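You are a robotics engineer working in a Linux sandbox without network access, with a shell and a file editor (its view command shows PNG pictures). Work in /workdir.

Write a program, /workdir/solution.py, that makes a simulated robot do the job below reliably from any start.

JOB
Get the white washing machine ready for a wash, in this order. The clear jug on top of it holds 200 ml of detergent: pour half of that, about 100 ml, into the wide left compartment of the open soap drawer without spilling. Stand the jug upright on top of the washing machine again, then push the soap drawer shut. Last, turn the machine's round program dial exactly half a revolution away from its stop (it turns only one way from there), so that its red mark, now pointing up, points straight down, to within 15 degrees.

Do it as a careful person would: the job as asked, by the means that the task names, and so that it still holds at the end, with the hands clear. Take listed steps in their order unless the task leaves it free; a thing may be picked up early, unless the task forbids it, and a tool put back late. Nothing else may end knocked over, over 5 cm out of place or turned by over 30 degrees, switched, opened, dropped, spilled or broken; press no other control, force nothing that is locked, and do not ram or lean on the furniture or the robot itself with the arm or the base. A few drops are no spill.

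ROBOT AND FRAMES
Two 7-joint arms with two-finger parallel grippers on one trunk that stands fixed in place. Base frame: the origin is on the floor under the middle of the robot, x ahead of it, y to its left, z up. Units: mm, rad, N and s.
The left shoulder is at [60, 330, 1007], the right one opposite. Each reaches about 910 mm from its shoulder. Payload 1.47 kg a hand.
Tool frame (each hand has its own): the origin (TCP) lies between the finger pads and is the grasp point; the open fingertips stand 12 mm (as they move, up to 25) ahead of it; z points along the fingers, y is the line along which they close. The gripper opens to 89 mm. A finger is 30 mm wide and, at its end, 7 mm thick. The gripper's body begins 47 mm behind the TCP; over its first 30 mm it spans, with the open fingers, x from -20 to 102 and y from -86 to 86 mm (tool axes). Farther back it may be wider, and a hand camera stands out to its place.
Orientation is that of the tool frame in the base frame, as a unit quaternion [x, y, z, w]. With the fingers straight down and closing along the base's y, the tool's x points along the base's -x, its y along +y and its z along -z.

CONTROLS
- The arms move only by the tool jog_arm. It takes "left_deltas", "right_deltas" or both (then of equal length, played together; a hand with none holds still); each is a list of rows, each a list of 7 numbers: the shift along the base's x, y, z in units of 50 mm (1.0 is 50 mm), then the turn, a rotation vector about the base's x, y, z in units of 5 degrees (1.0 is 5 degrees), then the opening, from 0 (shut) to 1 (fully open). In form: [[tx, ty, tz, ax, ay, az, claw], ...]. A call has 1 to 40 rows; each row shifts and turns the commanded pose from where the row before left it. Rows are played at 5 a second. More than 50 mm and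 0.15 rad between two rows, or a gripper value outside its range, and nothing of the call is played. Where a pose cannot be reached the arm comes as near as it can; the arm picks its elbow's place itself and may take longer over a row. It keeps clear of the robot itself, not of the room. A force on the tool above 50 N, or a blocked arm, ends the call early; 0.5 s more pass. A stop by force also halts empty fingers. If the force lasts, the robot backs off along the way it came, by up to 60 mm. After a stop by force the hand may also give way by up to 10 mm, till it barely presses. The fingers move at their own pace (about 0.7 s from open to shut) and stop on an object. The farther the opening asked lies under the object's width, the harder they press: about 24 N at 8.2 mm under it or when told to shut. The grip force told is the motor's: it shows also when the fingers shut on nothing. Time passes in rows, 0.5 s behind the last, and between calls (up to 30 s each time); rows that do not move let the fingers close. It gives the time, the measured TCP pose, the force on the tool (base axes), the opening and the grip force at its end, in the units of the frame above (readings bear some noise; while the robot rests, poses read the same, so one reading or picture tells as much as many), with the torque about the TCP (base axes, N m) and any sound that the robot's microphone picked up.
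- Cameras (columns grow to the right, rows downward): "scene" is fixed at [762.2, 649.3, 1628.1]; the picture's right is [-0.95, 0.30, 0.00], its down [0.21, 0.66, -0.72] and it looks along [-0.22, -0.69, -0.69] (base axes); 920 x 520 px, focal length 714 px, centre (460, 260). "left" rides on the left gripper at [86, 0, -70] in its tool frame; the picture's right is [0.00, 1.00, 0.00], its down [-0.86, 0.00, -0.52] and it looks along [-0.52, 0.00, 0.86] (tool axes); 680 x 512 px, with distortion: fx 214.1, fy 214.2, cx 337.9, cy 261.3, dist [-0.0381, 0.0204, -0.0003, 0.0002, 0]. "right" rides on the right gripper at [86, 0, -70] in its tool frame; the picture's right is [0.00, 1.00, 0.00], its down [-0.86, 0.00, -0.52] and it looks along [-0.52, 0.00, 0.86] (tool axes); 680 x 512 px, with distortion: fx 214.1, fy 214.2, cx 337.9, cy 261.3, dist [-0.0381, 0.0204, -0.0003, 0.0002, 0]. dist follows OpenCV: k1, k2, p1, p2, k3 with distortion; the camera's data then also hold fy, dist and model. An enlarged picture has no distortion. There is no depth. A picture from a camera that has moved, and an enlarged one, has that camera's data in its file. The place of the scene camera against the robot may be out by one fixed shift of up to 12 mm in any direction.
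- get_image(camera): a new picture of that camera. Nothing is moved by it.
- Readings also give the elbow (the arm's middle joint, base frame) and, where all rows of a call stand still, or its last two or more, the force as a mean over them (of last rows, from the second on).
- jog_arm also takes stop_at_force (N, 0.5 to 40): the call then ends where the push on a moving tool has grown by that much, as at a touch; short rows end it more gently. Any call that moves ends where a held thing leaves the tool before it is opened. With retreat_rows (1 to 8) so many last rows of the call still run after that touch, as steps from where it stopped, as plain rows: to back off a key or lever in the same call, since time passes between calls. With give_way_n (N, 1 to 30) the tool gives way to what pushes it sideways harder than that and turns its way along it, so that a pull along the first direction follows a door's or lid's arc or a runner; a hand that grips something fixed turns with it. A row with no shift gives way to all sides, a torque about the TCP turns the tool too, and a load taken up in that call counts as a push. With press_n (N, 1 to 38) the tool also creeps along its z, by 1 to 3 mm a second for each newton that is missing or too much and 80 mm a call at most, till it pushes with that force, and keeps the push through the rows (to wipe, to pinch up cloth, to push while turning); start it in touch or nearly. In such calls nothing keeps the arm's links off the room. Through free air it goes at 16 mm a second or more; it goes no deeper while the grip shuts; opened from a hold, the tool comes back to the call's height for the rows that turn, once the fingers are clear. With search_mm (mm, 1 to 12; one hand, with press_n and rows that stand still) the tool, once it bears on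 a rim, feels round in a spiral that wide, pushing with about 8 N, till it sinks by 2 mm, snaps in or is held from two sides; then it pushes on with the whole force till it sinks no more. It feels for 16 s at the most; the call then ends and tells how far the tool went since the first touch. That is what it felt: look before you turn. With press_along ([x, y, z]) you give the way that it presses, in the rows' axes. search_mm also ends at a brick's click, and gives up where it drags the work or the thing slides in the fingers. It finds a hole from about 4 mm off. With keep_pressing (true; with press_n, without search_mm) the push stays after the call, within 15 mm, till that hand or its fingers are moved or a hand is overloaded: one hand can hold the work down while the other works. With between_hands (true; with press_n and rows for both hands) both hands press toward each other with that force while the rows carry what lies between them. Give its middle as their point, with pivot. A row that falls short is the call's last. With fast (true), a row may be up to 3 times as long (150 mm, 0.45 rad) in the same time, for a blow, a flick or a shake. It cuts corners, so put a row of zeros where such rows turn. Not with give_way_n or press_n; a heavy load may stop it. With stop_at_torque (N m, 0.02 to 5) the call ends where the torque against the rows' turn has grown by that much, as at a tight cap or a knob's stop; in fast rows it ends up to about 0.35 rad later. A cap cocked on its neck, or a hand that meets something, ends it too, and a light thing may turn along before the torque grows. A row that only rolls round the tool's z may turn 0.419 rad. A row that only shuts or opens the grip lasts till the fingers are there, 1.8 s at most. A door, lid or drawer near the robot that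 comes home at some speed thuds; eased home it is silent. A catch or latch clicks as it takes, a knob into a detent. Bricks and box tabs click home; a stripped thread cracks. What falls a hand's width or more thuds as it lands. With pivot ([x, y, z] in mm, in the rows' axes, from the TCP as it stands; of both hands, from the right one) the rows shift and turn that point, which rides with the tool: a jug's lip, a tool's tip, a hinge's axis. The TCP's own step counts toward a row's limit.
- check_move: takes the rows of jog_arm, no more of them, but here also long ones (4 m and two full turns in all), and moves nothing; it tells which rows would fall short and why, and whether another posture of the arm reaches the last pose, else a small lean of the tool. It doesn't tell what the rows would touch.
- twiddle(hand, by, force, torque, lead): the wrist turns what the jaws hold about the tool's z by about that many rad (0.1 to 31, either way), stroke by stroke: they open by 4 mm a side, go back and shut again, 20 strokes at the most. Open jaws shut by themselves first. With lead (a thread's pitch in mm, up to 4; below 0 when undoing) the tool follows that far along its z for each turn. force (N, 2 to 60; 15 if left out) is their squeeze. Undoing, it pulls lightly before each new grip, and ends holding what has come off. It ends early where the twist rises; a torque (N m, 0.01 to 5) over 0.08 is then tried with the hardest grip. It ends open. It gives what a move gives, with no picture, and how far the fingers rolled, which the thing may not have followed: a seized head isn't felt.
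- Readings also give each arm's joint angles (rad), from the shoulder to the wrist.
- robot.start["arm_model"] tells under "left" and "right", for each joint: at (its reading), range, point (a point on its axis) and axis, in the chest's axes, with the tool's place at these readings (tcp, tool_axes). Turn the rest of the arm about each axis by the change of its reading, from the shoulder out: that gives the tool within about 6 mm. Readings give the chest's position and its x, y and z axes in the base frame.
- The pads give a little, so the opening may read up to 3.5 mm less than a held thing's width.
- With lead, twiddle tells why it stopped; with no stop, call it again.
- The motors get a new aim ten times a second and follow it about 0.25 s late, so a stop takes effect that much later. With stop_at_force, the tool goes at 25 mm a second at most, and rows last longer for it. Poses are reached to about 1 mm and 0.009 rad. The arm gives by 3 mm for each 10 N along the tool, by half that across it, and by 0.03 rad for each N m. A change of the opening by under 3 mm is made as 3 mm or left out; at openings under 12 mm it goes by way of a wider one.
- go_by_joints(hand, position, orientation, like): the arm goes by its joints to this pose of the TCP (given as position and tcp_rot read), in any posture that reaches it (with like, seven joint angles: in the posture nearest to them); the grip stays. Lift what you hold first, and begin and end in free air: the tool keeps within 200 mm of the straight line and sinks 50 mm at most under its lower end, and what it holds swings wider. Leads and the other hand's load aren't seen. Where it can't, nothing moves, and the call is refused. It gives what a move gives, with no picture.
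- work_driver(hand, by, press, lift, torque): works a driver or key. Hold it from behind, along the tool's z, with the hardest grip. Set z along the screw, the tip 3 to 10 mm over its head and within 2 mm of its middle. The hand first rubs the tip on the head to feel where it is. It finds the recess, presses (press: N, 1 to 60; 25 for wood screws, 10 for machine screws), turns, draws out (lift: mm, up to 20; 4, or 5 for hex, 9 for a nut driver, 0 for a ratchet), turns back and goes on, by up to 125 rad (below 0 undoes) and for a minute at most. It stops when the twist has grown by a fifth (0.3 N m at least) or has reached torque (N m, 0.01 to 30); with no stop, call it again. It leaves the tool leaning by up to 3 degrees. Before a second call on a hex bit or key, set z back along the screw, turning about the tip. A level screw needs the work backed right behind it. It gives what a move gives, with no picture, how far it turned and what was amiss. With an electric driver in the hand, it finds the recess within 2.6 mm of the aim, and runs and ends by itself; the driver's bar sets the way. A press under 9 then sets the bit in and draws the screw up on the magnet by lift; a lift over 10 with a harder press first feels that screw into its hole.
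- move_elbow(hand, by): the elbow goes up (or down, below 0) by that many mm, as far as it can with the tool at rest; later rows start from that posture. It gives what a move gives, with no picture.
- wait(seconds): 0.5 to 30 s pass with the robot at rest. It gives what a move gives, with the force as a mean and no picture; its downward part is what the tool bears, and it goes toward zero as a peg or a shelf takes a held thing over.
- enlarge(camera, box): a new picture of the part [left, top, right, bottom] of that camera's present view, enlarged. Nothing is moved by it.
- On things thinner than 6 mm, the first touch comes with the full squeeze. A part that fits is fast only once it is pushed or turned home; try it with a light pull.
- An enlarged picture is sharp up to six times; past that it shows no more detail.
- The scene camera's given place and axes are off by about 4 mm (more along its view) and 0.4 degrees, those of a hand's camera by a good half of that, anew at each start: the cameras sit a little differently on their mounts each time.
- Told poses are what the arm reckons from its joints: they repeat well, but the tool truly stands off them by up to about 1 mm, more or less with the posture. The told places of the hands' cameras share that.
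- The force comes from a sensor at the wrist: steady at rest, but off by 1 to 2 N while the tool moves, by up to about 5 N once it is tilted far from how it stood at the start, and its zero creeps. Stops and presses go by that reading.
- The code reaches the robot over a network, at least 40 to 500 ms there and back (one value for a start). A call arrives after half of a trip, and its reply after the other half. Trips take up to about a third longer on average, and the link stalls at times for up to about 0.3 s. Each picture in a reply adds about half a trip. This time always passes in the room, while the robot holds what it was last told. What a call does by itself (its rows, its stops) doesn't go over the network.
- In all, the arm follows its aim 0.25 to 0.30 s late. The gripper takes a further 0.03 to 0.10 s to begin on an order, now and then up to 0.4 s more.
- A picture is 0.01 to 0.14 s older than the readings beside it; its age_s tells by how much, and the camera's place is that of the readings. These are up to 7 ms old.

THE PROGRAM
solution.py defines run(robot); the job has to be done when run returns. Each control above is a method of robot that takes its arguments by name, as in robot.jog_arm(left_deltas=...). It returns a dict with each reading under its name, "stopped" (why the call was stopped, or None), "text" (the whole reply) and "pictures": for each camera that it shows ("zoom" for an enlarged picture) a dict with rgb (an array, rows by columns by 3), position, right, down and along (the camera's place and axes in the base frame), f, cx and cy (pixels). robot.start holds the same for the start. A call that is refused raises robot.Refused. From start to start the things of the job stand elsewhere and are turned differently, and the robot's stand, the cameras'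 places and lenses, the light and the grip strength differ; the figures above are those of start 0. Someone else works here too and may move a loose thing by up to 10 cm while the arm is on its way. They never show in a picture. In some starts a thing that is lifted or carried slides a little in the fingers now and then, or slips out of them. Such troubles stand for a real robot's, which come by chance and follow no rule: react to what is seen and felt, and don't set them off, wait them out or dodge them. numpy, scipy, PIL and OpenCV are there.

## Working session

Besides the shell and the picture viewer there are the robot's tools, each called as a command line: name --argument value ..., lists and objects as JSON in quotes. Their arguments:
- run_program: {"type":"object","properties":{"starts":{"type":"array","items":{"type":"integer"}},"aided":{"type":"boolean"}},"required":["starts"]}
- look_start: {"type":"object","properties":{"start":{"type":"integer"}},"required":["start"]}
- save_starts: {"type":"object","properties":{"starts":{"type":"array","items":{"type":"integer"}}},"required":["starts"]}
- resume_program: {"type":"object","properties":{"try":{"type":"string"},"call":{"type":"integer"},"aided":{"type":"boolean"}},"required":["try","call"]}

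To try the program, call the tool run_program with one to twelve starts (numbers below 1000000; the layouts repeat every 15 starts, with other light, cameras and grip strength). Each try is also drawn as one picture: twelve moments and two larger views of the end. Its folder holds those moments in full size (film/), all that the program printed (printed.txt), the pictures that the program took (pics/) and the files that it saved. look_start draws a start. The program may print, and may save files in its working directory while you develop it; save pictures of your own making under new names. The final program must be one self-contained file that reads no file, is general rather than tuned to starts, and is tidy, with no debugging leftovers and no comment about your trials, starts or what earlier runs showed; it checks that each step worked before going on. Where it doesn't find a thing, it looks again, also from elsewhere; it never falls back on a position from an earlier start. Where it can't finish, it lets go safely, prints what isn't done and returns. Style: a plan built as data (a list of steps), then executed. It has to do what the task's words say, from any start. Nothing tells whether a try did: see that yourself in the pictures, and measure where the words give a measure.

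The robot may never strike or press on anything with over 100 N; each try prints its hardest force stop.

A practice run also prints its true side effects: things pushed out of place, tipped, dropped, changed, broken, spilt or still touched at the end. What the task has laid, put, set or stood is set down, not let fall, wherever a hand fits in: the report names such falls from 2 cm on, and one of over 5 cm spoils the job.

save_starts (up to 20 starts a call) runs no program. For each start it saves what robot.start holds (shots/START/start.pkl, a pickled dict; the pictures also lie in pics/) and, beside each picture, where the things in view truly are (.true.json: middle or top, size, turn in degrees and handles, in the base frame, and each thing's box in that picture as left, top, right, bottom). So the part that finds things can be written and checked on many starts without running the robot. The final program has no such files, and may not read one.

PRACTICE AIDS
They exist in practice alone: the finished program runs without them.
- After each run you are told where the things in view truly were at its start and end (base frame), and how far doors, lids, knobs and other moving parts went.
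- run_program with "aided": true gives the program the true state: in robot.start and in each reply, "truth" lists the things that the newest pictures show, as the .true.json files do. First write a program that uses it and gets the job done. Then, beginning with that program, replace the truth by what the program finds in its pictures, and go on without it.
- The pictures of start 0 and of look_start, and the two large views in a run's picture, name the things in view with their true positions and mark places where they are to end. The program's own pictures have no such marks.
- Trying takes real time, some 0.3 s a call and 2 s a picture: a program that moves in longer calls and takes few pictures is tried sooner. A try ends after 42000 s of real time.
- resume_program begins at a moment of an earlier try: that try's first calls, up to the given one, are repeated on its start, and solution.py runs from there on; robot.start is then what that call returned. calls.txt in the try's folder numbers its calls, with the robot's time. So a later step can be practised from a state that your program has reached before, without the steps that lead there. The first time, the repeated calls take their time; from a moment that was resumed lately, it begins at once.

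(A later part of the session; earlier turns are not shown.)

View /tmp/t.png

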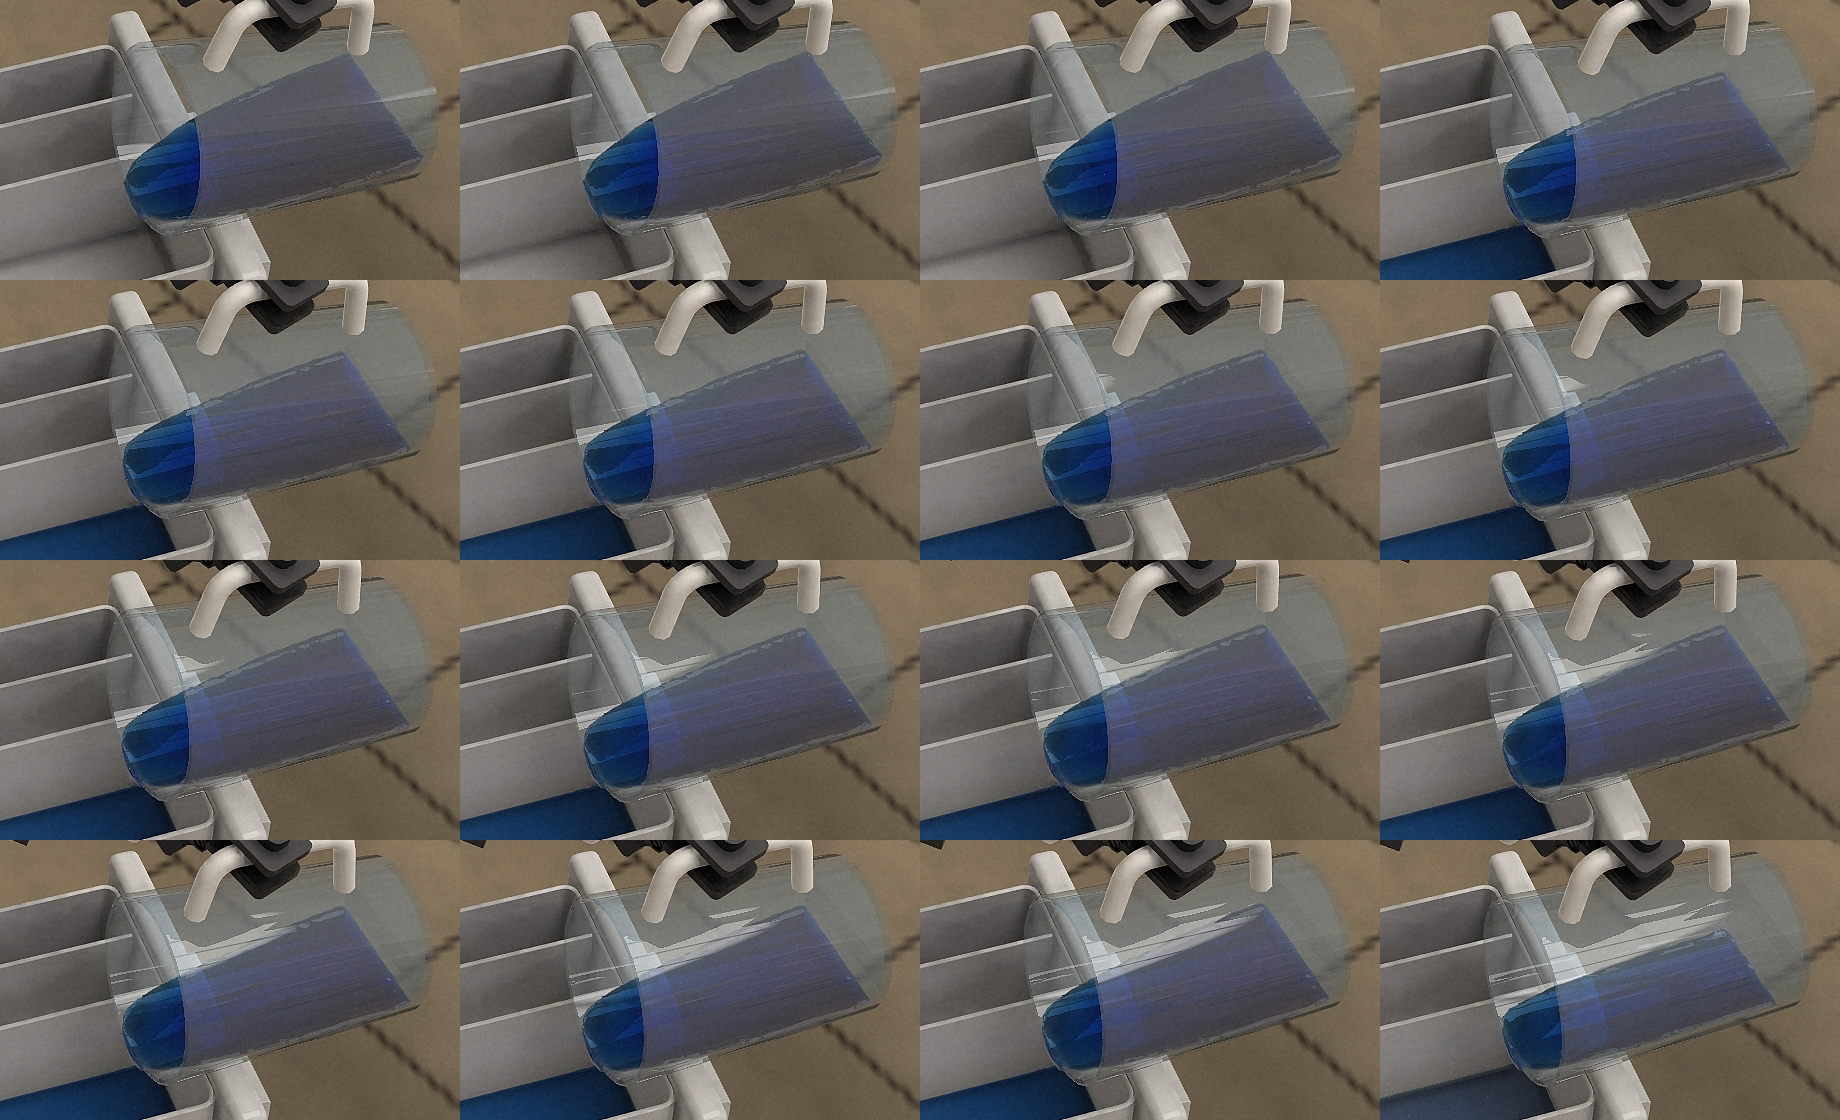

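```bash
cd /workdir; cat src/a_head.py src/b_arm.py src/c_paths.py
```

```text
"""Ready a washing machine: dose detergent, stand the jug back, shut the drawer, set the dial.

Lengths are in mm and angles in degrees (joint angles in rad). A pose is a 4 x 4 matrix.
Machine frame: origin on the floor under the middle of the front panel, x into the machine.
Jug frame: origin in the middle of its foot, z up its axis, x toward its handle.
"""
import collections
import functools
import itertools

import cv2
import numpy as np
from scipy.spatial.transform import Rotation

X, Y, Z = np.eye(3)

# The job.
DOSE_ML = 100.0
DIAL_GOAL = 180.0

# The make of the washing machine, in its own frame; the drawer's x counts from its panel's face.
TOP_Z, HALF_WIDTH, DEPTH = 850.0, 298.0, 550.0
TRAY_Z, TRAY_FRONT = 812.5, 21.0
TRAY_WALLS = (100.2, 142.2, 186.5, 272.8)
PANEL_Z, PANEL_THICK, PANEL_Y = 819.0, 18.0, (85.0, 295.0)
LEDGE_Z, LEDGE_OUT, LEDGE_Y = 766.0, 26.0, (130.0, 250.0)
DIAL_Y, DIAL_Z, DIAL_HEIGHT = 5.0, 776.0, 21.5

# The make of the jug, in its own frame.
JUG_HEIGHT, FOOT_RADIUS, RIM_RADIUS, JUG_WALL, JUG_FLOOR = 150.0, 45.2, 50.5, 3.0, 3.4
BAR_X, BAR_RADIUS = 90.2, 5.8
HANDLE = np.array([(x, 0, z) for x, z in (
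    (53, 130), (61, 129.2), (69, 128.2), (78, 127.5), (86.7, 123.7), (90, 115), (90.5, 106), (90, 97), (90, 88),
    (90.5, 79), (90, 70), (88.5, 62), (85, 53.8), (77.3, 49.2), (67.8, 46.6), (58.6, 43.5), (50.2, 41.2))])


class Unfinished(Exception):
    """A step could not be done or could not be confirmed."""


# ---------------------------------------------------------------------------------- geometry

def shift(x=0.0, y=0.0, z=0.0):
    pose = np.eye(4)
    pose[:3, 3] = x, y, z
    return pose


def turn(axis, degrees):
    pose = np.eye(4)
    pose[:3, :3] = Rotation.from_rotvec(np.radians(degrees) * np.asarray(axis)).as_matrix()
    return pose


def aim(heading, pitch, roll=0.0):
    """Tool orientation: fingers toward a heading, pitched down, camera on top at roll 0."""
    return turn(Z, heading) @ turn(Y, 90 + pitch) @ turn(Z, 180 + roll)


def apply(pose, points):
    return np.asarray(points, float) @ pose[:3, :3].T + pose[:3, 3]


def wrap(degrees):
    return (degrees + 180.0) % 360.0 - 180.0


def yaw_of(pose):
    return np.degrees(np.arctan2(pose[1, 0], pose[0, 0]))


def tilt_of(pose):
    return np.degrees(np.arccos(np.clip(pose[2, 2], -1, 1)))


def rotation_between(a, b):
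    return Rotation.from_matrix(b[:3, :3] @ a[:3, :3].T).as_rotvec()


def apart(a, b):
    """Distance and angle between two poses."""
    return np.linalg.norm(b[:3, 3] - a[:3, 3]), np.degrees(np.linalg.norm(rotation_between(a, b)))


def blend(a, b, shares):
    """Poses at these shares of the straight way from a to b."""
    shares = np.asarray(shares, float)[:, None]
    poses = np.tile(np.eye(4), (len(shares), 1, 1))
    poses[:, :3, :3] = Rotation.from_rotvec(shares * rotation_between(a, b)).as_matrix() @ a[:3, :3]
    poses[:, :3, 3] = a[:3, 3] + shares * (b[:3, 3] - a[:3, 3])
    return poses


def route(stops, mm, degrees):
    """Small steps through the stops, without the first stop."""
    poses = []
    for a, b in zip(stops, stops[1:]):
        distance, angle = apart(a, b)
        count = int(np.ceil(max(distance / mm, angle / degrees, 1)))
        poses.extend(blend(a, b, np.arange(1, count + 1) / count))
    return poses


def ring(radius, z, count=48):
    angles = np.linspace(0, 2 * np.pi, count, endpoint=False)
    return np.c_[radius * np.cos(angles), radius * np.sin(angles), np.full(count, z)]


def jug_radius(z):
    return FOOT_RADIUS + (RIM_RADIUS - FOOT_RADIUS) * z / JUG_HEIGHT


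def volume(level):
    """Millilitres in the jug when its axis is covered to this height."""
    low, high = jug_radius(JUG_FLOOR) - JUG_WALL, jug_radius(level) - JUG_WALL
    return np.pi * (level - JUG_FLOOR) * (low * low + low * high + high * high) / 3000


def corners(low, high):
    return np.array(list(itertools.product(*zip(low, high))), float)


def round_jug(jug, margin):
    """Corners of a box round the jug and its handle."""
    return apply(jug, corners(np.array([-RIM_RADIUS, -RIM_RADIUS, 0]) - margin,
                              np.array([BAR_X + BAR_RADIUS, RIM_RADIUS, JUG_HEIGHT]) + margin))


def box_distance(points, boxes):
    """Distance of each point from the nearest of the boxes, given as (low corner, high corner)."""
    points = points[..., None, :]
    outside = np.maximum(np.maximum(boxes[:, 0] - points, points - boxes[:, 1]), 0)
    return np.sqrt((outside ** 2).sum(-1).min(-1))


# -------------------------------------------------------------------------------------- arms

# Spheres (x, y, z, radius) round the hand in the tool frame, and the robot's own stand.
HAND_SPHERES = np.array([(0, 0, -247, 56), (0, 0, -200, 50), (0, 0, -160, 52), (0, 0, -115, 52),
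                         (0, 0, -85, 45), (0, 45, -60, 22), (0, -45, -60, 22), (86, 0, -75, 28),
                         (60, 0, -110, 20), (-40, 0, -96, 26)], float)
STAND = np.array([[(-200, -460, 0), (175, 460, 740)], [(-145, -45, 0), (-55, 45, 1900)]], float)


class Arm:
    """One arm: its readings, its moves and a model that foresees how it follows a path."""

    def __init__(self, robot, name):
        self.robot, self.name, self.other = robot, name, None
        self.side = 1.0 if name == "left" else -1.0
        model = robot.start["arm_model"][name]
        chest = np.array(robot.start["chest position"], float)
        self.zero = np.array(model["at"])
        self.low, self.high = np.array(model["range"]).T
        self.points = np.array(model["point"]) + chest
        self.axes = np.array(model["axis"]) / np.linalg.norm(model["axis"], axis=1)[:, None]
        self.tool = shift(*(model["tcp"] + chest))
        self.tool[:3, :3] = np.array(model["tool_axes"]).T
        self.read(robot.start)
        self.camera = np.linalg.inv(self.pose) @ View(robot.start["pictures"][name]).pose
        self.goal, self.opening, self.clicks = self.pose, 1.0, 0

    def read(self, reply):
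        self.pose = shift(*reply[self.name + "_position"])
        self.pose[:3, :3] = Rotation.from_quat(reply[self.name + "_tcp_rot"]).as_matrix()
        self.joints = np.array(reply[self.name + "_joint angles"])
        self.force = np.array(reply[self.name + "_wrist_force"])
        self.gap = reply[self.name + "_finger_gap"]
        return reply

    def rows(self, poses):
        return [[*map(float, (b[:3, 3] - a[:3, 3]) / 50), *map(float, np.degrees(rotation_between(a, b)) / 5),
                 self.opening] for a, b in zip([self.goal, *poses], poses)]

    def play(self, poses, **options):
        """Play the poses as rows; returns why the arm was stopped, or None."""
        for first in range(0, len(poses), 40):
            part = route([self.goal, poses[first]], 45, 8)[:-1] + list(poses[first:first + 40])
            for chunk in filter(None, (part[:-40], part[-40:])):
                reply = self.read(self.robot.jog_arm(**{self.name + "_deltas": self.rows(chunk)}, **options))
                self.goal = self.pose if reply["stopped"] else chunk[-1]
                self.clicks += reply["text"].count("click")
                if reply["stopped"]:
                    return reply["stopped"]
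        return None

    def follow(self, poses):
        """Play the poses in free air and make sure that the hand got there."""
        stopped = self.play(poses)
        self.goal = self.pose
        distance, angle = apart(self.pose, poses[-1])
        if stopped or distance > 8 or angle > 3:
            raise Unfinished(f"the {self.name} hand did not get where it was sent ({stopped or 'out of reach'})")

    def move(self, *stops, mm=35.0, degrees=7.0):
        self.follow(route([self.goal, *stops], mm, degrees))

    def set_opening(self, opening):
        self.opening = opening
        self.play([self.goal] * 5)

    def forward(self, joints):
        """Tool poses, joint points and joint axes for a batch of postures."""
        rot, origin = np.tile(np.eye(3), (len(joints), 1, 1)), np.zeros((len(joints), 3))
        points, axes = [], []
        for point, axis, angle in zip(self.points, self.axes, (joints - self.zero).T):
            points.append(rot @ point + origin)
            axes.append(rot @ axis)
            skew = np.cross(np.eye(3), axis)
            rot = rot @ (np.eye(3) + np.sin(angle)[:, None, None] * skew
                         + (1 - np.cos(angle))[:, None, None] * (skew @ skew))
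            origin = points[-1] - rot @ point
        poses = np.tile(np.eye(4), (len(joints), 1, 1))
        poses[:, :3, :3], poses[:, :3, 3] = rot, origin
        return poses @ self.tool, np.stack(points, 1), np.stack(axes, 1)

    def solve(self, goals, joints, rounds):
        """Least-motion inverse kinematics, as the arm's own; returns postures and which arrived."""
        for left in range(rounds, -1, -1):
            poses, points, axes = self.forward(joints)
            error = np.c_[(goals[:, :3, 3] - poses[:, :3, 3]) / 300,
                          np.cross(poses[:, :3, :3], goals[:, :3, :3], axis=1).sum(2) / 2]
            if not left:
                facing = np.einsum("nij,nij->n", poses[:, :3, :3], goals[:, :3, :3]) > 2
                return joints, facing & (np.linalg.norm(error, axis=1) < 0.006)
            jacobian = np.concatenate([np.cross(axes, poses[:, None, :3, 3] - points) / 300, axes], 2)
            gram = jacobian.transpose(0, 2, 1) @ jacobian + 1e-3 * np.eye(6)
            step = (jacobian @ np.linalg.solve(gram, error[..., None]))[..., 0]
            step /= np.maximum(1, np.abs(step).max(1, keepdims=True) / 0.4)
            joints = np.clip(joints + step, self.low, self.high)

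    def spheres(self, joints):
        """Centres and radii of spheres round the links and the hand; the upper arm comes first."""
        poses, points, _ = self.forward(joints)
        shoulder, elbow, wrist = points[:, 1], points[:, 3], points[:, 5]
        links = [(shoulder + elbow) / 2, elbow, (2 * elbow + wrist) / 3, (elbow + 2 * wrist) / 3, wrist]
        hand = HAND_SPHERES[:, :3] @ poses[:, :3, :3].transpose(0, 2, 1) + poses[:, None, :3, 3]
        return np.concatenate([np.stack(links, 1), hand], 1), np.r_[85, 100, 80, 60, 80, HAND_SPHERES[:, 3]]

    def ease(self, joints, room):
        """How easy each posture is: 1 with ample room and joint travel, 0 or less where it is unfit."""
        centres, radii = self.spheres(joints)
        base = self.points[0]
        column = np.array([[(*(base[:2] - 45), 700), (*(base[:2] + 45), base[2] + 40)]])
        others = self.other.spheres(self.other.joints[None])[0][0]
        between = np.linalg.norm(centres[:, :, None] - others[:7], axis=-1) - radii[:, None] - radii[:7]
        clear = np.minimum.reduce([(room.distance(centres) - radii).min(1), between.min((1, 2)) - 40,
                                   (box_distance(centres[:, 3:], column) - radii[3:]).min(1) - 25])
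        travel = np.minimum(joints - self.low, self.high - joints).min(1)
        bent = joints[:, 3] - 0.6
        return np.minimum.reduce([(clear - 4) / 25, (travel - 0.1) / 0.45, bent / 0.55, np.ones(len(joints))])

    def foresee(self, paths, joints, room):
        """Follow a batch of paths from these postures; returns the last postures and the least ease."""
        joints, least = joints.copy(), self.ease(joints, room)
        for goals in paths.transpose(1, 0, 2, 3):
            live = np.flatnonzero(least > 0)
            if not len(live):
                break
            new, arrived = self.solve(goals[live], joints[live], 3)
            calm = (0.7 - np.abs(new - joints[live]).max(1)) / 0.35
            least[live] = np.where(arrived, np.minimum.reduce([least[live], calm, self.ease(new, room)]), -1)
            joints[live] = new
        return joints, least

    def can_follow(self, path, room):
        path = np.array(route([self.pose, *path], 30, 8))
        return self.foresee(path[None], self.joints[None], room)[1][0] > 0

    def best_start(self, ways, room, tries):
        """Choose a way and the posture to begin it in; returns (score, way, posture) or None."""
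        paths = [route([way.stops[0], *way.stops], 30, 8) for way in ways]
        length = max(map(len, paths))
        paths = np.array([path + path[-1:] * (length - len(path)) for path in paths])
        index = np.repeat(np.arange(len(paths)), tries)
        seeds = np.random.default_rng(0).uniform(0.8 * self.low + 0.2 * self.high,
                                                 0.2 * self.low + 0.8 * self.high, (len(index), 7))
        joints, arrived = self.solve(paths[index, 0], seeds, 25)
        index, joints = index[arrived], joints[arrived]
        if not len(index):
            return None
        least = self.foresee(paths[index], joints, room)[1]
        for share in np.linspace(0.1, 0.9, 9):
            least[self.ease(self.joints + share * (joints - self.joints), room) < -0.6] = -1
        merits = np.array([way.merit for way in ways])[index] - 0.02 * np.abs(joints - self.joints).sum(1)
        score = np.where(least > 0, np.sqrt(np.abs(least)) + merits, -np.inf)
        best = np.argmax(score)
        return (score[best], ways[index[best]], joints[best]) if least[best] > 0 else None

    def swing(self, pose, posture):
        """Go by the joints through free air; returns whether the hand got there."""
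        try:
            reply = self.read(self.robot.go_by_joints(
                hand=self.name, position=pose[:3, 3].tolist(), like=posture.tolist(),
                orientation=Rotation.from_matrix(pose[:3, :3]).as_quat().tolist()))
        except self.robot.Refused:
            return False
        self.goal = self.pose
        if reply["stopped"]:
            raise Unfinished(f"the {self.name} arm was stopped on its way ({reply['stopped']})")
        return apart(self.pose, pose)[0] < 10


class Room:
    """What the arms keep clear of: the machine, what stands on and beside it, and the robot itself."""

    def __init__(self, machine, slide, things=()):
        self.machine, self.slide, self.things = machine, slide, list(things)

    def beside(self, jug):
        """The same room with the jug in it."""
        points = apply(np.linalg.inv(self.machine), round_jug(jug, 5))
        return Room(self.machine, self.slide, [*self.things, [points.min(0), points.max(0)]])

    def furniture(self):
        """The machine with the furniture in line with it, and the drawer's tray, panel and ledge."""
        face = -self.slide
        return np.array([[(0, -2000, 0), (DEPTH, 2000, TOP_Z)],
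                         [(face, TRAY_WALLS[0], 730), (0, TRAY_WALLS[-1], TRAY_Z)],
                         [(face, PANEL_Y[0], 720), (face + PANEL_THICK, PANEL_Y[1], PANEL_Z)],
                         [(face - LEDGE_OUT, LEDGE_Y[0], 745), (face, LEDGE_Y[1], LEDGE_Z)]])

    def distance(self, points):
        keep_out = [[(-90, -2000, 0), (0, 2000, 680)],
                    [(20, -2000, 0), (DEPTH, -HALF_WIDTH - 10, 1130)],
                    [(50, HALF_WIDTH + 250, 0), (DEPTH, 2000, 980)],
                    [(140, HALF_WIDTH + 60, 0), (DEPTH, 2000, 1060)],
                    [(310, -2000, 1230), (DEPTH, 2000, 2000)]]
        boxes = np.array([*self.furniture(), *keep_out, *self.things], float)
        return np.minimum(box_distance(apply(np.linalg.inv(self.machine), points), boxes), box_distance(points, STAND))


# ------------------------------------------------------------------------------------- paths

GRIP_Z, CARRY_LIFT, LAST_TILT = 95.0, 50.0, 86.0
FINGERTIP, DIAL_REACH = 24.5, 30.0
LIP = np.array([-RIM_RADIUS, 0.0, JUG_HEIGHT])
JUG_SKIN = np.vstack([ring(jug_radius(z), z, 24) for z in np.linspace(0, JUG_HEIGHT, 31)])

# One way to do a step: the tool's stops, how much it is preferred, and what else the step has to know of it.
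Way = collections.namedtuple("Way", "stops merit detail", defaults=(0.0, None))


def parking(side):
    return shift(170, side * 480, 1170) @ turn(Y, 180) @ turn(Z, side * 90)


def gate(room, pose):
    """The pose carried up into the free air before the machine, where the arm may swing."""
    x, y, _ = apply(np.linalg.inv(room.machine), pose[:3, 3])
    free = pose.copy()
    free[:3, 3] = apply(room.machine, (min(x, -40), np.clip(y, -60, 280), 1130))
    return free


def handle_grip(side, swing, pitch):
    """Tool pose in the jug frame with one finger through the handle; swing 90 is square to it."""
    return shift(BAR_X, 0, GRIP_Z) @ aim(side * (swing - 180), pitch) @ shift(z=-4)


def to_handle(grip):
    """Stops on the way to a grip of the handle: high, near, and just before it."""
    return [shift(z=90) @ grip @ shift(z=-110), shift(z=15) @ grip @ shift(z=-85), grip @ shift(z=-50)]


def to_rim(pinch):
    """The stop on the way down to a pinch of the rim."""
    return [shift(z=70) @ pinch]


class PourPath:
    """The jug's poses while it tips over the wide compartment, its handle toward a bearing."""

    def __init__(self, room, bearing):
        self.room, self.bearing = room, bearing
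        middle = ((TRAY_FRONT - room.slide) / 2 - 8, (TRAY_WALLS[2] + TRAY_WALLS[3]) / 2, 0)
        self.spot = middle + 12 * turn(Z, bearing)[:3, 0]
        self.tilts = np.arange(0.0, LAST_TILT + 1, 2)
        boxes, heights = room.furniture(), []
        for tilt in self.tilts:
            skin = apply(self.placed(tilt, 0.0), JUG_SKIN)[:, None]
            over = ((skin[..., :2] > boxes[:, 0, :2] - 12) & (skin[..., :2] < boxes[:, 1, :2] + 12)).all(-1)
            heights.append((boxes[:, 1, 2] - skin[..., 2])[over].max() + 14)
        margin = np.interp(self.tilts, (0, 50, 66), (TOP_Z + CARRY_LIFT + JUG_HEIGHT - heights[0], 25, 0))
        self.heights = np.maximum.accumulate((heights + margin)[::-1])[::-1]

    def placed(self, tilt, height):
        return shift(*self.spot[:2], height) @ turn(Z, self.bearing) @ turn(Y, -tilt) @ shift(*-LIP)

    def at(self, tilt):
        return self.room.machine @ self.placed(tilt, np.interp(tilt, self.tilts, self.heights))

    def between(self, first, last, step):
        count = int(np.ceil(abs(last - first) / step)) + 1
        return [self.at(tilt) for tilt in np.linspace(first, last, count + 1)[1:]]


def pouring_ways(room, jug):
    """Ways to take the jug by its handle and tip it over the drawer; the detail is (grip, pour path)."""
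    pours = [PourPath(room, bearing) for bearing in (70, 90, 115, 145, 180, 215, 245, 270, 290)]
    ways = []
    for side, swing, pitch, pour in itertools.product((1, -1), (80, 70, 60), (12, 24), pours):
        heading = side * (swing - 180)
        if abs(wrap(yaw_of(jug) + heading)) > 115 or abs(wrap(pour.bearing + heading)) > 100:
            continue
        grip = handle_grip(side, swing, pitch)
        carried = [jug, shift(z=CARRY_LIFT) @ jug, pour.at(0)]
        carried = [jug, *route(carried, 30, 8), *pour.between(0, LAST_TILT, 8)]
        stops = to_handle(jug @ grip) + [pose @ grip for pose in carried]
        merit = -0.008 * (pour.heights[-6] - TRAY_Z) - 0.01 * (80 - swing)
        ways.append(Way([gate(room, stops[0]), *stops], merit, (grip, pour)))
    return ways


def turning_ways(room, jug):
    """Ways to pinch the jug's rim and stand it with its handle to one side; the detail is (pinch, new pose)."""
    x, y, _ = apply(np.linalg.inv(room.machine), jug[:3, 3])
    spot = apply(room.machine, (np.clip(x, 80, max(130, x - 100)), y, TOP_Z))
    ways = []
    for heading, side, pitch, yaw in itertools.product(range(-75, 76, 30), (1, -1), (80, 65, 50), (95, -95)):
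        by = wrap(yaw - yaw_of(jug))
        if abs(heading + by) > 100 or abs(wrap(heading + 90 * side - yaw_of(jug))) < 45:
            continue
        pinch = turn(Z, heading - yaw_of(jug)) @ shift(0, side * (RIM_RADIUS - 2.5), JUG_HEIGHT - 3) @ aim(0, pitch)
        new = shift(*spot) @ turn(Z, yaw)
        carried = [jug, *route([jug, shift(z=10) @ jug, shift(z=10) @ new, new], 10, 5)]
        stops = to_rim(jug @ pinch) + [pose @ pinch for pose in carried] + to_rim(new @ pinch)
        ways.append(Way([gate(room, stops[0]), *stops, gate(room, stops[-1])], 0.01 * pitch - 0.002 * abs(by),
                        (pinch, new)))
    return ways


def watching_ways(arm, jug):
    """Ways for the free hand to see the held jug from the side, past the arm that holds it."""
    centres, radii = arm.other.spheres(arm.other.joints[None])
    centres = np.vstack([centres[0], apply(arm.other.pose, [(0, 0, -25)])])
    radii, target = np.r_[radii, 25], apply(jug, (0, 0, 35))
    ways = []
    for bearing, reach, rise, roll in itertools.product(range(60, 181, 20), (280, 380), (16, 28), (0, 90, -90)):
        sight = aim(arm.side * bearing + 180, rise, roll)
        hidden = np.linalg.norm(target - np.arange(30, reach, 15)[:, None, None] * sight[:3, 2] - centres, axis=-1)
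        clear = (hidden - radii).min()
        if clear > 20:
            look = shift(*target) @ sight @ shift(z=-reach) @ turn(Y, 12) @ shift(*-arm.camera[:3, 3])
            start = look.copy()
            start[:3, 3] = parking(arm.side)[:3, 3] + 50 * X
            ways.append(Way([start, look], 0.02 * min(clear, 55) - 0.01 * rise - 0.001 * reach))
    return ways


def pushing_ways(room):
    """Ways to push the drawer's panel with shut fingertips: gate, looking place, start, end, and away."""
    ways = []
    for heading, pitch in itertools.product((-30, 0, 30), (25, 40)):
        tips = apply(aim(heading, pitch), corners((-15, -7, FINGERTIP), (15, 7, FINGERTIP)))
        flush = room.machine @ shift(*(np.array([0, np.mean(PANEL_Y), PANEL_Z - 13]) - tips[tips[:, 0].argmax()]))
        stops = [flush @ shift(x, 0, z) @ aim(heading, pitch) for x, z in (
            (-room.slide - 30, 110), (-room.slide - 25, 0), (0, 0), (-70, 0), (-150, 110))]
        ways.append(Way([gate(room, stops[0]), *stops, gate(room, stops[-1])]))
    return ways


def on_dial(dial, roll):
    """Tool pose with the fingertips round the dial, just short of the panel."""
    return dial @ shift(-DIAL_REACH) @ aim(0, 0, roll)


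def dial_ways(room, dial):
    """Ways to come down over the dial and give it quarter turns; the detail is (resting roll, first roll)."""
    ways = []
    for first in (-105, -90, -70, -45, -20, 0):
        resting = np.clip(0, first, first + 90)
        rest = on_dial(dial, resting)
        look = shift(-10, 0, 75) @ rest
        strokes = [on_dial(dial, first + roll) for roll in (0, 90, 0, 90)]
        ways.append(Way([gate(room, look), look, rest, *strokes, rest, look], 0.0, (resting, first)))
    return ways
```

```bash
cd /workdir; cat src/f_job.py; cat work/exp_base.py
```

```text
# ---------------------------------------------------------------------------------------- job

# Places to look over the machine from: x, y to the arm's side, z, heading toward the middle, pitch.
LOOKOUTS = ((330, 170, 1180, 15, 62), (300, 230, 1200, 22, 72), (350, 150, 1200, 5, 55))
JUG_OPENING, DIAL_OPENING = 0.4, 0.85
FULL_LEVEL = 38.0
# The thick detergent runs out till this much is left at this tilt, and so much more for each further degree.
KEPT_ML, KEPT_TILT, ML_PER_DEGREE = 100.0, 80.8, 12.3


class Job:
    """The steps of the job, and what has been seen and is held."""

    def __init__(self, robot):
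        self.robot = robot
        self.arms = left, right = Arm(robot, "left"), Arm(robot, "right")
        left.other, right.other = right, left
        self.eyes = Eyes(robot, {arm.name: arm for arm in self.arms})
        self.room, self.jug, self.level = None, None, FULL_LEVEL
        self.holder, self.grip, self.pour, self.tilt = None, None, None, None
        self.full = None

    # Getting about

    def begin(self, ways, room, arms=None, least=-np.inf, tries=40):
        """Swing the best placed arm to the start of the best way; returns (arm, way), or two Nones."""
        open_ways = {arm: list(ways) for arm in arms or self.arms}
        for _ in range(4):
            offers = [(arm.best_start(own, room, tries), arm) for arm, own in open_ways.items() if own]
            offers = [(*offer, arm) for offer, arm in offers if offer and offer[0] > least]
            if not offers:
                break
            _, way, posture, arm = max(offers, key=lambda offer: offer[0])
            if arm.swing(way.stops[0], posture) and arm.can_follow(way.stops, room):
                return arm, way
            open_ways[arm] = [other for other in open_ways[arm] if other is not way]
            if len(way.stops) > 1:
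                self.go(arm, parking(arm.side))
        return None, None

    def go(self, arm, pose):
        """Bring an empty hand to a pose in the free air."""
        if self.room is None or arm.can_follow([pose], self.room):
            arm.move(pose)
        else:
            self.begin([Way([pose])], self.room, [arm], tries=200)
            if apart(arm.pose, pose)[0] > 20:
                raise Unfinished(f"the {arm.name} arm finds no way through the free air")

    def park(self):
        for arm in self.arms:
            if apart(arm.pose, parking(arm.side))[0] > 20:
                self.go(arm, parking(arm.side))

    def lookouts(self):
        """Take both hands from one lookout to the next, and yield their pictures from each."""
        for x, y, z, heading, pitch in LOOKOUTS:
            for arm in self.arms:
                self.go(arm, shift(x, arm.side * y, z) @ aim(-arm.side * heading, pitch, 180))
            yield {arm.name: self.eyes.whole(arm.name) for arm in self.arms}

    # Finding

    def find_machine(self):
        for views in self.lookouts():
            rough = spot_drawer(list(views.values()))
            front = apply(shift(*rough[:2]) @ turn(Z, rough[2]), corners((-40, -45, 740), (200, 315, TOP_Z)))
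            fits = [fit_machine(self.eyes.close_up(camera, front), rough) for camera in views]
            found = np.array([fit for fit, drawer, body in fits if drawer > 0.52 and body > 0.2])
            if len(found) == len(views) and np.ptp(found, axis=0).max() < 18:
                x, y, yaw, slide = found.mean(0)
                self.room = Room(shift(x, y) @ turn(Z, yaw), slide)
                return
        raise Unfinished("the washing machine's open drawer was not seen")

    def see_jug(self, cameras, place, expected_yaw=None):
        """The jug's pose from close-ups round a place, or None; notes its level."""
        around = shift(*place) @ turn(Z, expected_yaw or 0)
        box = round_jug(around, 25) if expected_yaw is not None else place + corners((-120, -120, -15), (120, 120, 170))
        fits = {camera: fit_jug(self.eyes.close_up(camera, box), place, self.level) for camera in cameras}
        fits = {camera: fit for camera, fit in fits.items() if fit.quality > 0.4}
        places = [fit.place for camera, fit in fits.items() if camera != "scene"]
        if not places:
            return None
        handles = np.mean([fit.handles for fit in fits.values()], 0)
        if expected_yaw is not None:
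            handles += 0.2 * np.exp(-(wrap(YAWS - expected_yaw) / 20) ** 2)
        elif len(fits) < 2 or handles.max() < 0.3:
            return None
        self.level = np.median([fit.level for fit in fits.values()])
        return shift(*np.mean(places, 0), TOP_Z) @ turn(Z, YAWS[handles.argmax()])

    def find_jug(self):
        for views in self.lookouts():
            place = spot_jug(list(views.values()), self.room.machine)
            self.jug = self.see_jug([*views, "scene"], place)
            if self.jug is not None:
                self.full = self.full or volume(self.level)
                self.park()
                self.room.things = find_things([*views.values(), self.eyes.whole("scene")], self.room.machine, self.jug)
                return
        raise Unfinished("the jug was not seen on the machine")

    # The jug

    def take_hold(self, arm, grip, way_to, widths):
        """Close in on the jug, looking from each stop, and grip it; backs out if it has moved or isn't felt."""
        arm.opening, trail, leeway = JUG_OPENING, [arm.goal], 25
        for index in range(len(way_to(grip))):
            arm.move(way_to(self.jug @ grip)[index], mm=15 if index else 35)
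            trail.append(arm.goal)
            seen = self.see_jug([arm.name], self.jug[:3, 3], yaw_of(self.jug))
            if seen is None or max(apart(seen, self.jug)) > leeway:
                break
            self.jug, leeway = seen, 12
        else:
            trail.append(way_to(self.jug @ grip)[-1])
            arm.move(trail[-1], self.jug @ grip, mm=10)
            arm.set_opening(0.0)
            if widths[0] < arm.gap < widths[1]:
                self.holder, self.grip, self.trail = arm, grip, trail
                return True
            arm.set_opening(JUG_OPENING)
        arm.move(*reversed(trail), mm=20)
        return False

    def carry(self, poses):
        """Take the held jug through these poses of its own."""
        self.holder.follow([pose @ self.grip for pose in poses])
        if self.holder.gap < 2:
            raise Unfinished("the jug slipped out of the fingers")

    def held_jug(self):
        return self.holder.pose @ np.linalg.inv(self.grip)

    def set_down(self, place):
        """Lower the held jug till the top takes its weight, and open the fingers."""
        arm = self.holder
        self.carry(route([self.held_jug(), shift(z=10) @ place], 6, 3))
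        touched = arm.play(route([arm.goal, shift(z=-12) @ place @ self.grip], 2, 2), stop_at_force=3.0)
        if not touched:
            raise Unfinished("the machine's top was not felt under the jug")
        self.jug = shift(*self.held_jug()[:2, 3], TOP_Z) @ turn(Z, yaw_of(self.held_jug()))
        arm.set_opening(JUG_OPENING)
        self.holder = None

    def turn_jug(self):
        """Stand the jug with its handle to one side, where a hand can take it; False if no arm can."""
        arm, way = self.begin(turning_ways(self.room, self.jug), self.room)
        if arm is None:
            return False
        pinch, new = way.detail
        if self.take_hold(arm, pinch, to_rim, (2, 14)):
            self.carry(route([self.jug, shift(z=10) @ self.jug, shift(z=10) @ new], 8, 4))
            self.set_down(new)
            arm.move(*to_rim(arm.goal), mm=10)
            arm.move(way.stops[-1])
        return True

    def take_jug(self):
        for attempt in range(6):
            ways = pouring_ways(self.room, self.jug)
            arm, way = self.begin(ways, self.room, least=0.15 if attempt < 3 else -np.inf)
            if arm is None and not self.turn_jug():
                arm, way = self.begin(ways, self.room)
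                if arm is None:
                    raise Unfinished("no arm reaches the jug")
            if arm is not None:
                grip, self.pour = way.detail
                if self.take_hold(arm, grip, to_handle, (7, 16)):
                    self.carry(route([self.jug, shift(z=CARRY_LIFT) @ self.jug], 8, 3))
                    return
            self.park()
            self.find_jug()
        raise Unfinished("the jug's handle could not be gripped")

    def tip_to(self, tilt):
        """Tip the jug about its lip, slowly where the detergent runs."""
        bounds = (0, 58, 70, LAST_TILT)
        stretches = list(zip(bounds, bounds[1:], (2.5, 1.2, 0.5)))
        poses = []
        for low, high, step in stretches if tilt > self.tilt else stretches[::-1]:
            first, last = np.clip((self.tilt, tilt), low, high)
            if first != last:
                poses += self.pour.between(first, last, step if tilt > self.tilt else max(step, 1.2))
        self.tilt = max(self.tilt, tilt)
        self.carry(poses)
        self.tilt = tilt

    def look_at_level(self, watch):
        """What is in the held jug in ml, or None; where the jug has slid in the fingers, that is noted."""
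        jug, watcher = self.held_jug(), self.holder.other
        around = round_jug(jug, 15)
        fits = [fit_held_jug(self.eyes.close_up("scene", around), jug, self.level, 7)]
        if watch:
            watcher.move(watch.stops[1])
            fits.insert(0, fit_held_jug(self.eyes.close_up(watcher.name, around), jug, self.level, 4))
            watcher.move(watch.stops[0])
        fit = next((fit for fit in fits if fit.quality > 0.42), None)
        if fit is None:
            return None
        self.follow_slide(fit.pose)
        self.level = fit.level
        return volume(fit.level)

    def follow_slide(self, seen):
        """Take the jug's seen turn in the fingers for its grip, if it is more than the usual sag."""
        expected = self.held_jug()
        twist = np.linalg.inv(expected) @ seen @ turn(Y, 1.0)
        twist[:3, 3] = 0
        if tilt_of(twist) > 3.0:
            bar = shift(BAR_X, 0, GRIP_Z)
            self.grip = bar @ np.linalg.inv(twist) @ np.linalg.inv(bar) @ self.grip

    def pour_dose(self):
        self.carry(route([self.held_jug(), self.pour.at(0)], 15, 4))
        self.tilt = 0.0
        watcher = self.holder.other
        _, watch = self.begin(watching_ways(watcher, self.held_jug()), self.room.beside(self.held_jug()), [watcher], tries=20)
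        start = self.look_at_level(watch) or self.full
        tilt = KEPT_TILT + (KEPT_ML - (self.full - 0.45 * DOSE_ML)) / ML_PER_DEGREE
        for _ in range(5):
            self.tip_to(min(tilt, LAST_TILT))
            self.robot.wait(seconds=4)
            self.tip_to(0.0)
            left = self.look_at_level(watch)
            if left is None:
                raise Unfinished("the level in the jug was not seen")
            missing = DOSE_ML - (start - left)
            if missing < 9:
                return
            tilt += (missing - 2) / ML_PER_DEGREE
        raise Unfinished("too little detergent came out of the jug")

    def stand_jug(self):
        arm = self.holder
        if self.tilt:
            self.tip_to(0.0)
        self.tilt = None
        self.carry(route([self.held_jug(), shift(z=CARRY_LIFT - 15) @ self.jug], 15, 4))
        seen, quality = fit_jug_in_hand(self.eyes.close_up(arm.name, round_jug(self.held_jug(), 12)), self.held_jug())
        if quality > 0.35:
            self.follow_slide(seen)
        self.set_down(self.jug)
        high, near, before = to_handle(arm.goal)
        arm.move(before, near, mm=12)
        for stop in (high, gate(self.room, high)):
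            arm.move(stop)
            seen = self.see_jug([arm.name, "scene"], self.jug[:3, 3], yaw_of(self.jug))
            if seen is not None:
                self.jug = seen
                arm.move(gate(self.room, high))
                break
        else:
            self.park()
            self.find_jug()
        self.park()
        print(f"About {self.full - volume(self.level):.0f} ml of {self.full:.0f} ml were poured.")

    # The machine's front

    def shut_drawer(self):
        opened, shut = self.room, Room(self.room.machine, 0, self.room.things).beside(self.jug)
        arm, way = self.begin(pushing_ways(opened), shut)
        if arm is None:
            raise Unfinished("no arm reaches the drawer")
        _, look, start, flush, clear, away, out = way.stops
        front = apply(opened.machine, corners((-opened.slide - 40, 65, 740), (30, 315, TOP_Z)))
        arm.opening = 1.0
        arm.move(look)
        if not any(detergent_in_drawer(self.eyes.close_up(camera, front), opened) > 0.15 for camera in (arm.name, "scene")):
            raise Unfinished("no detergent is seen in the wide compartment")
        inward = opened.machine[:3, 0]
        for _ in range(2):
            arm.opening, arm.clicks = 0.0, 0
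            arm.move(start)
            arm.play(route([start, shift(*-15 * inward) @ flush], 5, 2), stop_at_force=38.0)
            for force in (20.0, 38.0):
                if not arm.clicks:
                    arm.play(route([arm.goal, shift(*20 * inward) @ flush], 2, 2), stop_at_force=force)
            arm.move(clear, mm=20)
            arm.opening = 1.0
            arm.move(away)
            if seen_slide(self.eyes.close_up(arm.name, front), opened.machine) < (15 if arm.clicks else 7):
                self.room = shut
                arm.move(out)
                self.park()
                return
        raise Unfinished("the drawer did not go home")

    def see_dial(self, arm, dial):
        """The dial's pose and where its mark points, or two Nones."""
        view = self.eyes.close_up(arm.name, apply(dial, corners((-DIAL_HEIGHT, -45, -45), (0, 45, 45))))
        seen, quality = fit_dial([view], dial)
        angle = mark_angle(view, seen) if quality > 0.55 else None
        return (None, None) if angle is None else (seen, angle)

    def twist_dial(self, arm, dial, first, last):
        """Grip the dial at one roll and turn it to another, shifting the hand to where it is not pushed aside."""
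        arm.move(on_dial(dial, first))
        free = arm.force
        arm.set_opening(0.0)
        if not 44 < arm.gap < 58:
            arm.set_opening(DIAL_OPENING)
            raise Unfinished("the dial was not felt between the fingers")
        for roll in np.linspace(first, last, int(np.ceil(abs(last - first) / 23)) + 1):
            push = dial[:3, :3].T @ (arm.force - free)
            dial = dial @ shift(0, *np.clip(0.1 * push[1:], -2.5, 2.5))
            if arm.play(route([arm.goal, on_dial(dial, roll)], 5, 4), stop_at_torque=0.7):
                break
        arm.set_opening(DIAL_OPENING)

    def turn_dial(self):
        dial = self.room.machine @ shift(0, DIAL_Y, DIAL_Z)
        arm, way = self.begin(dial_ways(self.room, dial), self.room, tries=100)
        if arm is None:
            raise Unfinished("no arm reaches the dial")
        resting, first = way.detail
        arm.opening = DIAL_OPENING
        for offset in ((0, 0, 0), (-40, 0, -30), (-40, 30, 10)):
            arm.move(shift(*offset) @ way.stops[1])
            seen, angle = self.see_dial(arm, dial)
            if seen is not None:
                break
        else:
            raise Unfinished("the dial was not seen")
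        dial, direction = seen, 1
        above = shift(-10, 0, 75) @ on_dial(dial, resting)
        arm.move(above, on_dial(dial, resting), mm=10)
        for _ in range(6):
            remaining = wrap(DIAL_GOAL - angle) if abs(angle) > 20 else direction * DIAL_GOAL
            if abs(remaining) < 5:
                arm.move(above, mm=15)
                arm.move(way.stops[0])
                return
            begin = first if remaining > 0 else first + 90
            self.twist_dial(arm, dial, begin, begin + np.clip(remaining, -90, 90))
            arm.move(on_dial(dial, resting))
            angle = self.see_dial(arm, dial)[1]
            if angle is None:
                arm.move(above, mm=15)
                angle = self.see_dial(arm, dial)[1]
                if angle is None:
                    raise Unfinished("the dial's red mark was not seen")
                arm.move(on_dial(dial, resting), mm=10)
            if abs(angle) < 20:
                direction = -direction
        raise Unfinished("the dial's red mark does not point down")

    def let_go(self):
        """After a failed step: stand the jug back if it is held, and draw the hands back."""
        if self.holder is not None:
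            self.stand_jug()
        for arm in self.arms:
            if arm.pose[2, 3] < 1100:
                arm.set_opening(max(arm.opening, min(1.0, (arm.gap + 25) / 89)))
                back = arm.goal @ shift(z=-70)
                arm.move(back, gate(self.room, back), mm=15)


PLAN = [
    ("find the washing machine", Job.find_machine),
    ("find the jug", Job.find_jug),
    ("take the jug by its handle", Job.take_jug),
    ("pour half of the detergent into the wide compartment", Job.pour_dose),
    ("stand the jug on the machine", Job.stand_jug),
    ("shut the soap drawer", Job.shut_drawer),
    ("turn the dial half a revolution", Job.turn_dial),
    ("move the hands clear", Job.park),
]


def run(robot):
    job = Job(robot)
    for index, (_, step) in enumerate(PLAN):
        try:
            step(job)
        except (Unfinished, robot.Refused) as trouble:
            print(f"Stopped: {trouble}. Not done: {'; '.join(name for name, _ in PLAN[index:])}.")
            try:
                job.let_go()
            except (Unfinished, robot.Refused) as trouble:
                print(f"The hands could not be cleared: {trouble}.")
            return
    print("The washing machine is ready.")
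np.set_printoptions(precision=2,suppress=True,legacy='1.25',linewidth=200)
def note(*a):
    with open('out.txt','a') as f: print(*a,file=f)
class Mini(Arm):
    def __init__(s,robot,name):
        s.robot,s.name=robot,name;s.read(robot.start);s.goal,s.opening,s.clicks=s.pose,0.0,0
class Rig:
    def __init__(s,robot,name,machine,slide,bearing,side):
        s.robot=robot;s.a=Mini(robot,name);s.grip=handle_grip(side,80,24);s.pour=PourPath(Room(machine,slide),bearing);s.n=name
    def go(s,tilts): s.a.play([s.pour.at(t)@s.grip for t in tilts])
    def tilt(s): return tilt_of(s.a.pose@np.linalg.inv(s.grip))
    def w(s,sec=0.5):
        r=s.a.read(s.robot.wait(seconds=sec));s.t=r['time_s'];s.T=r[s.n+'_wrist_torque'];return r[s.n+'_mean force'][2]
    def shot(s,box=(370,230,660,440)):
        p=s.robot.enlarge(camera='scene',box=list(box));return [t['tilt'] for t in p['truth'] if t['name']=='water jug']
```

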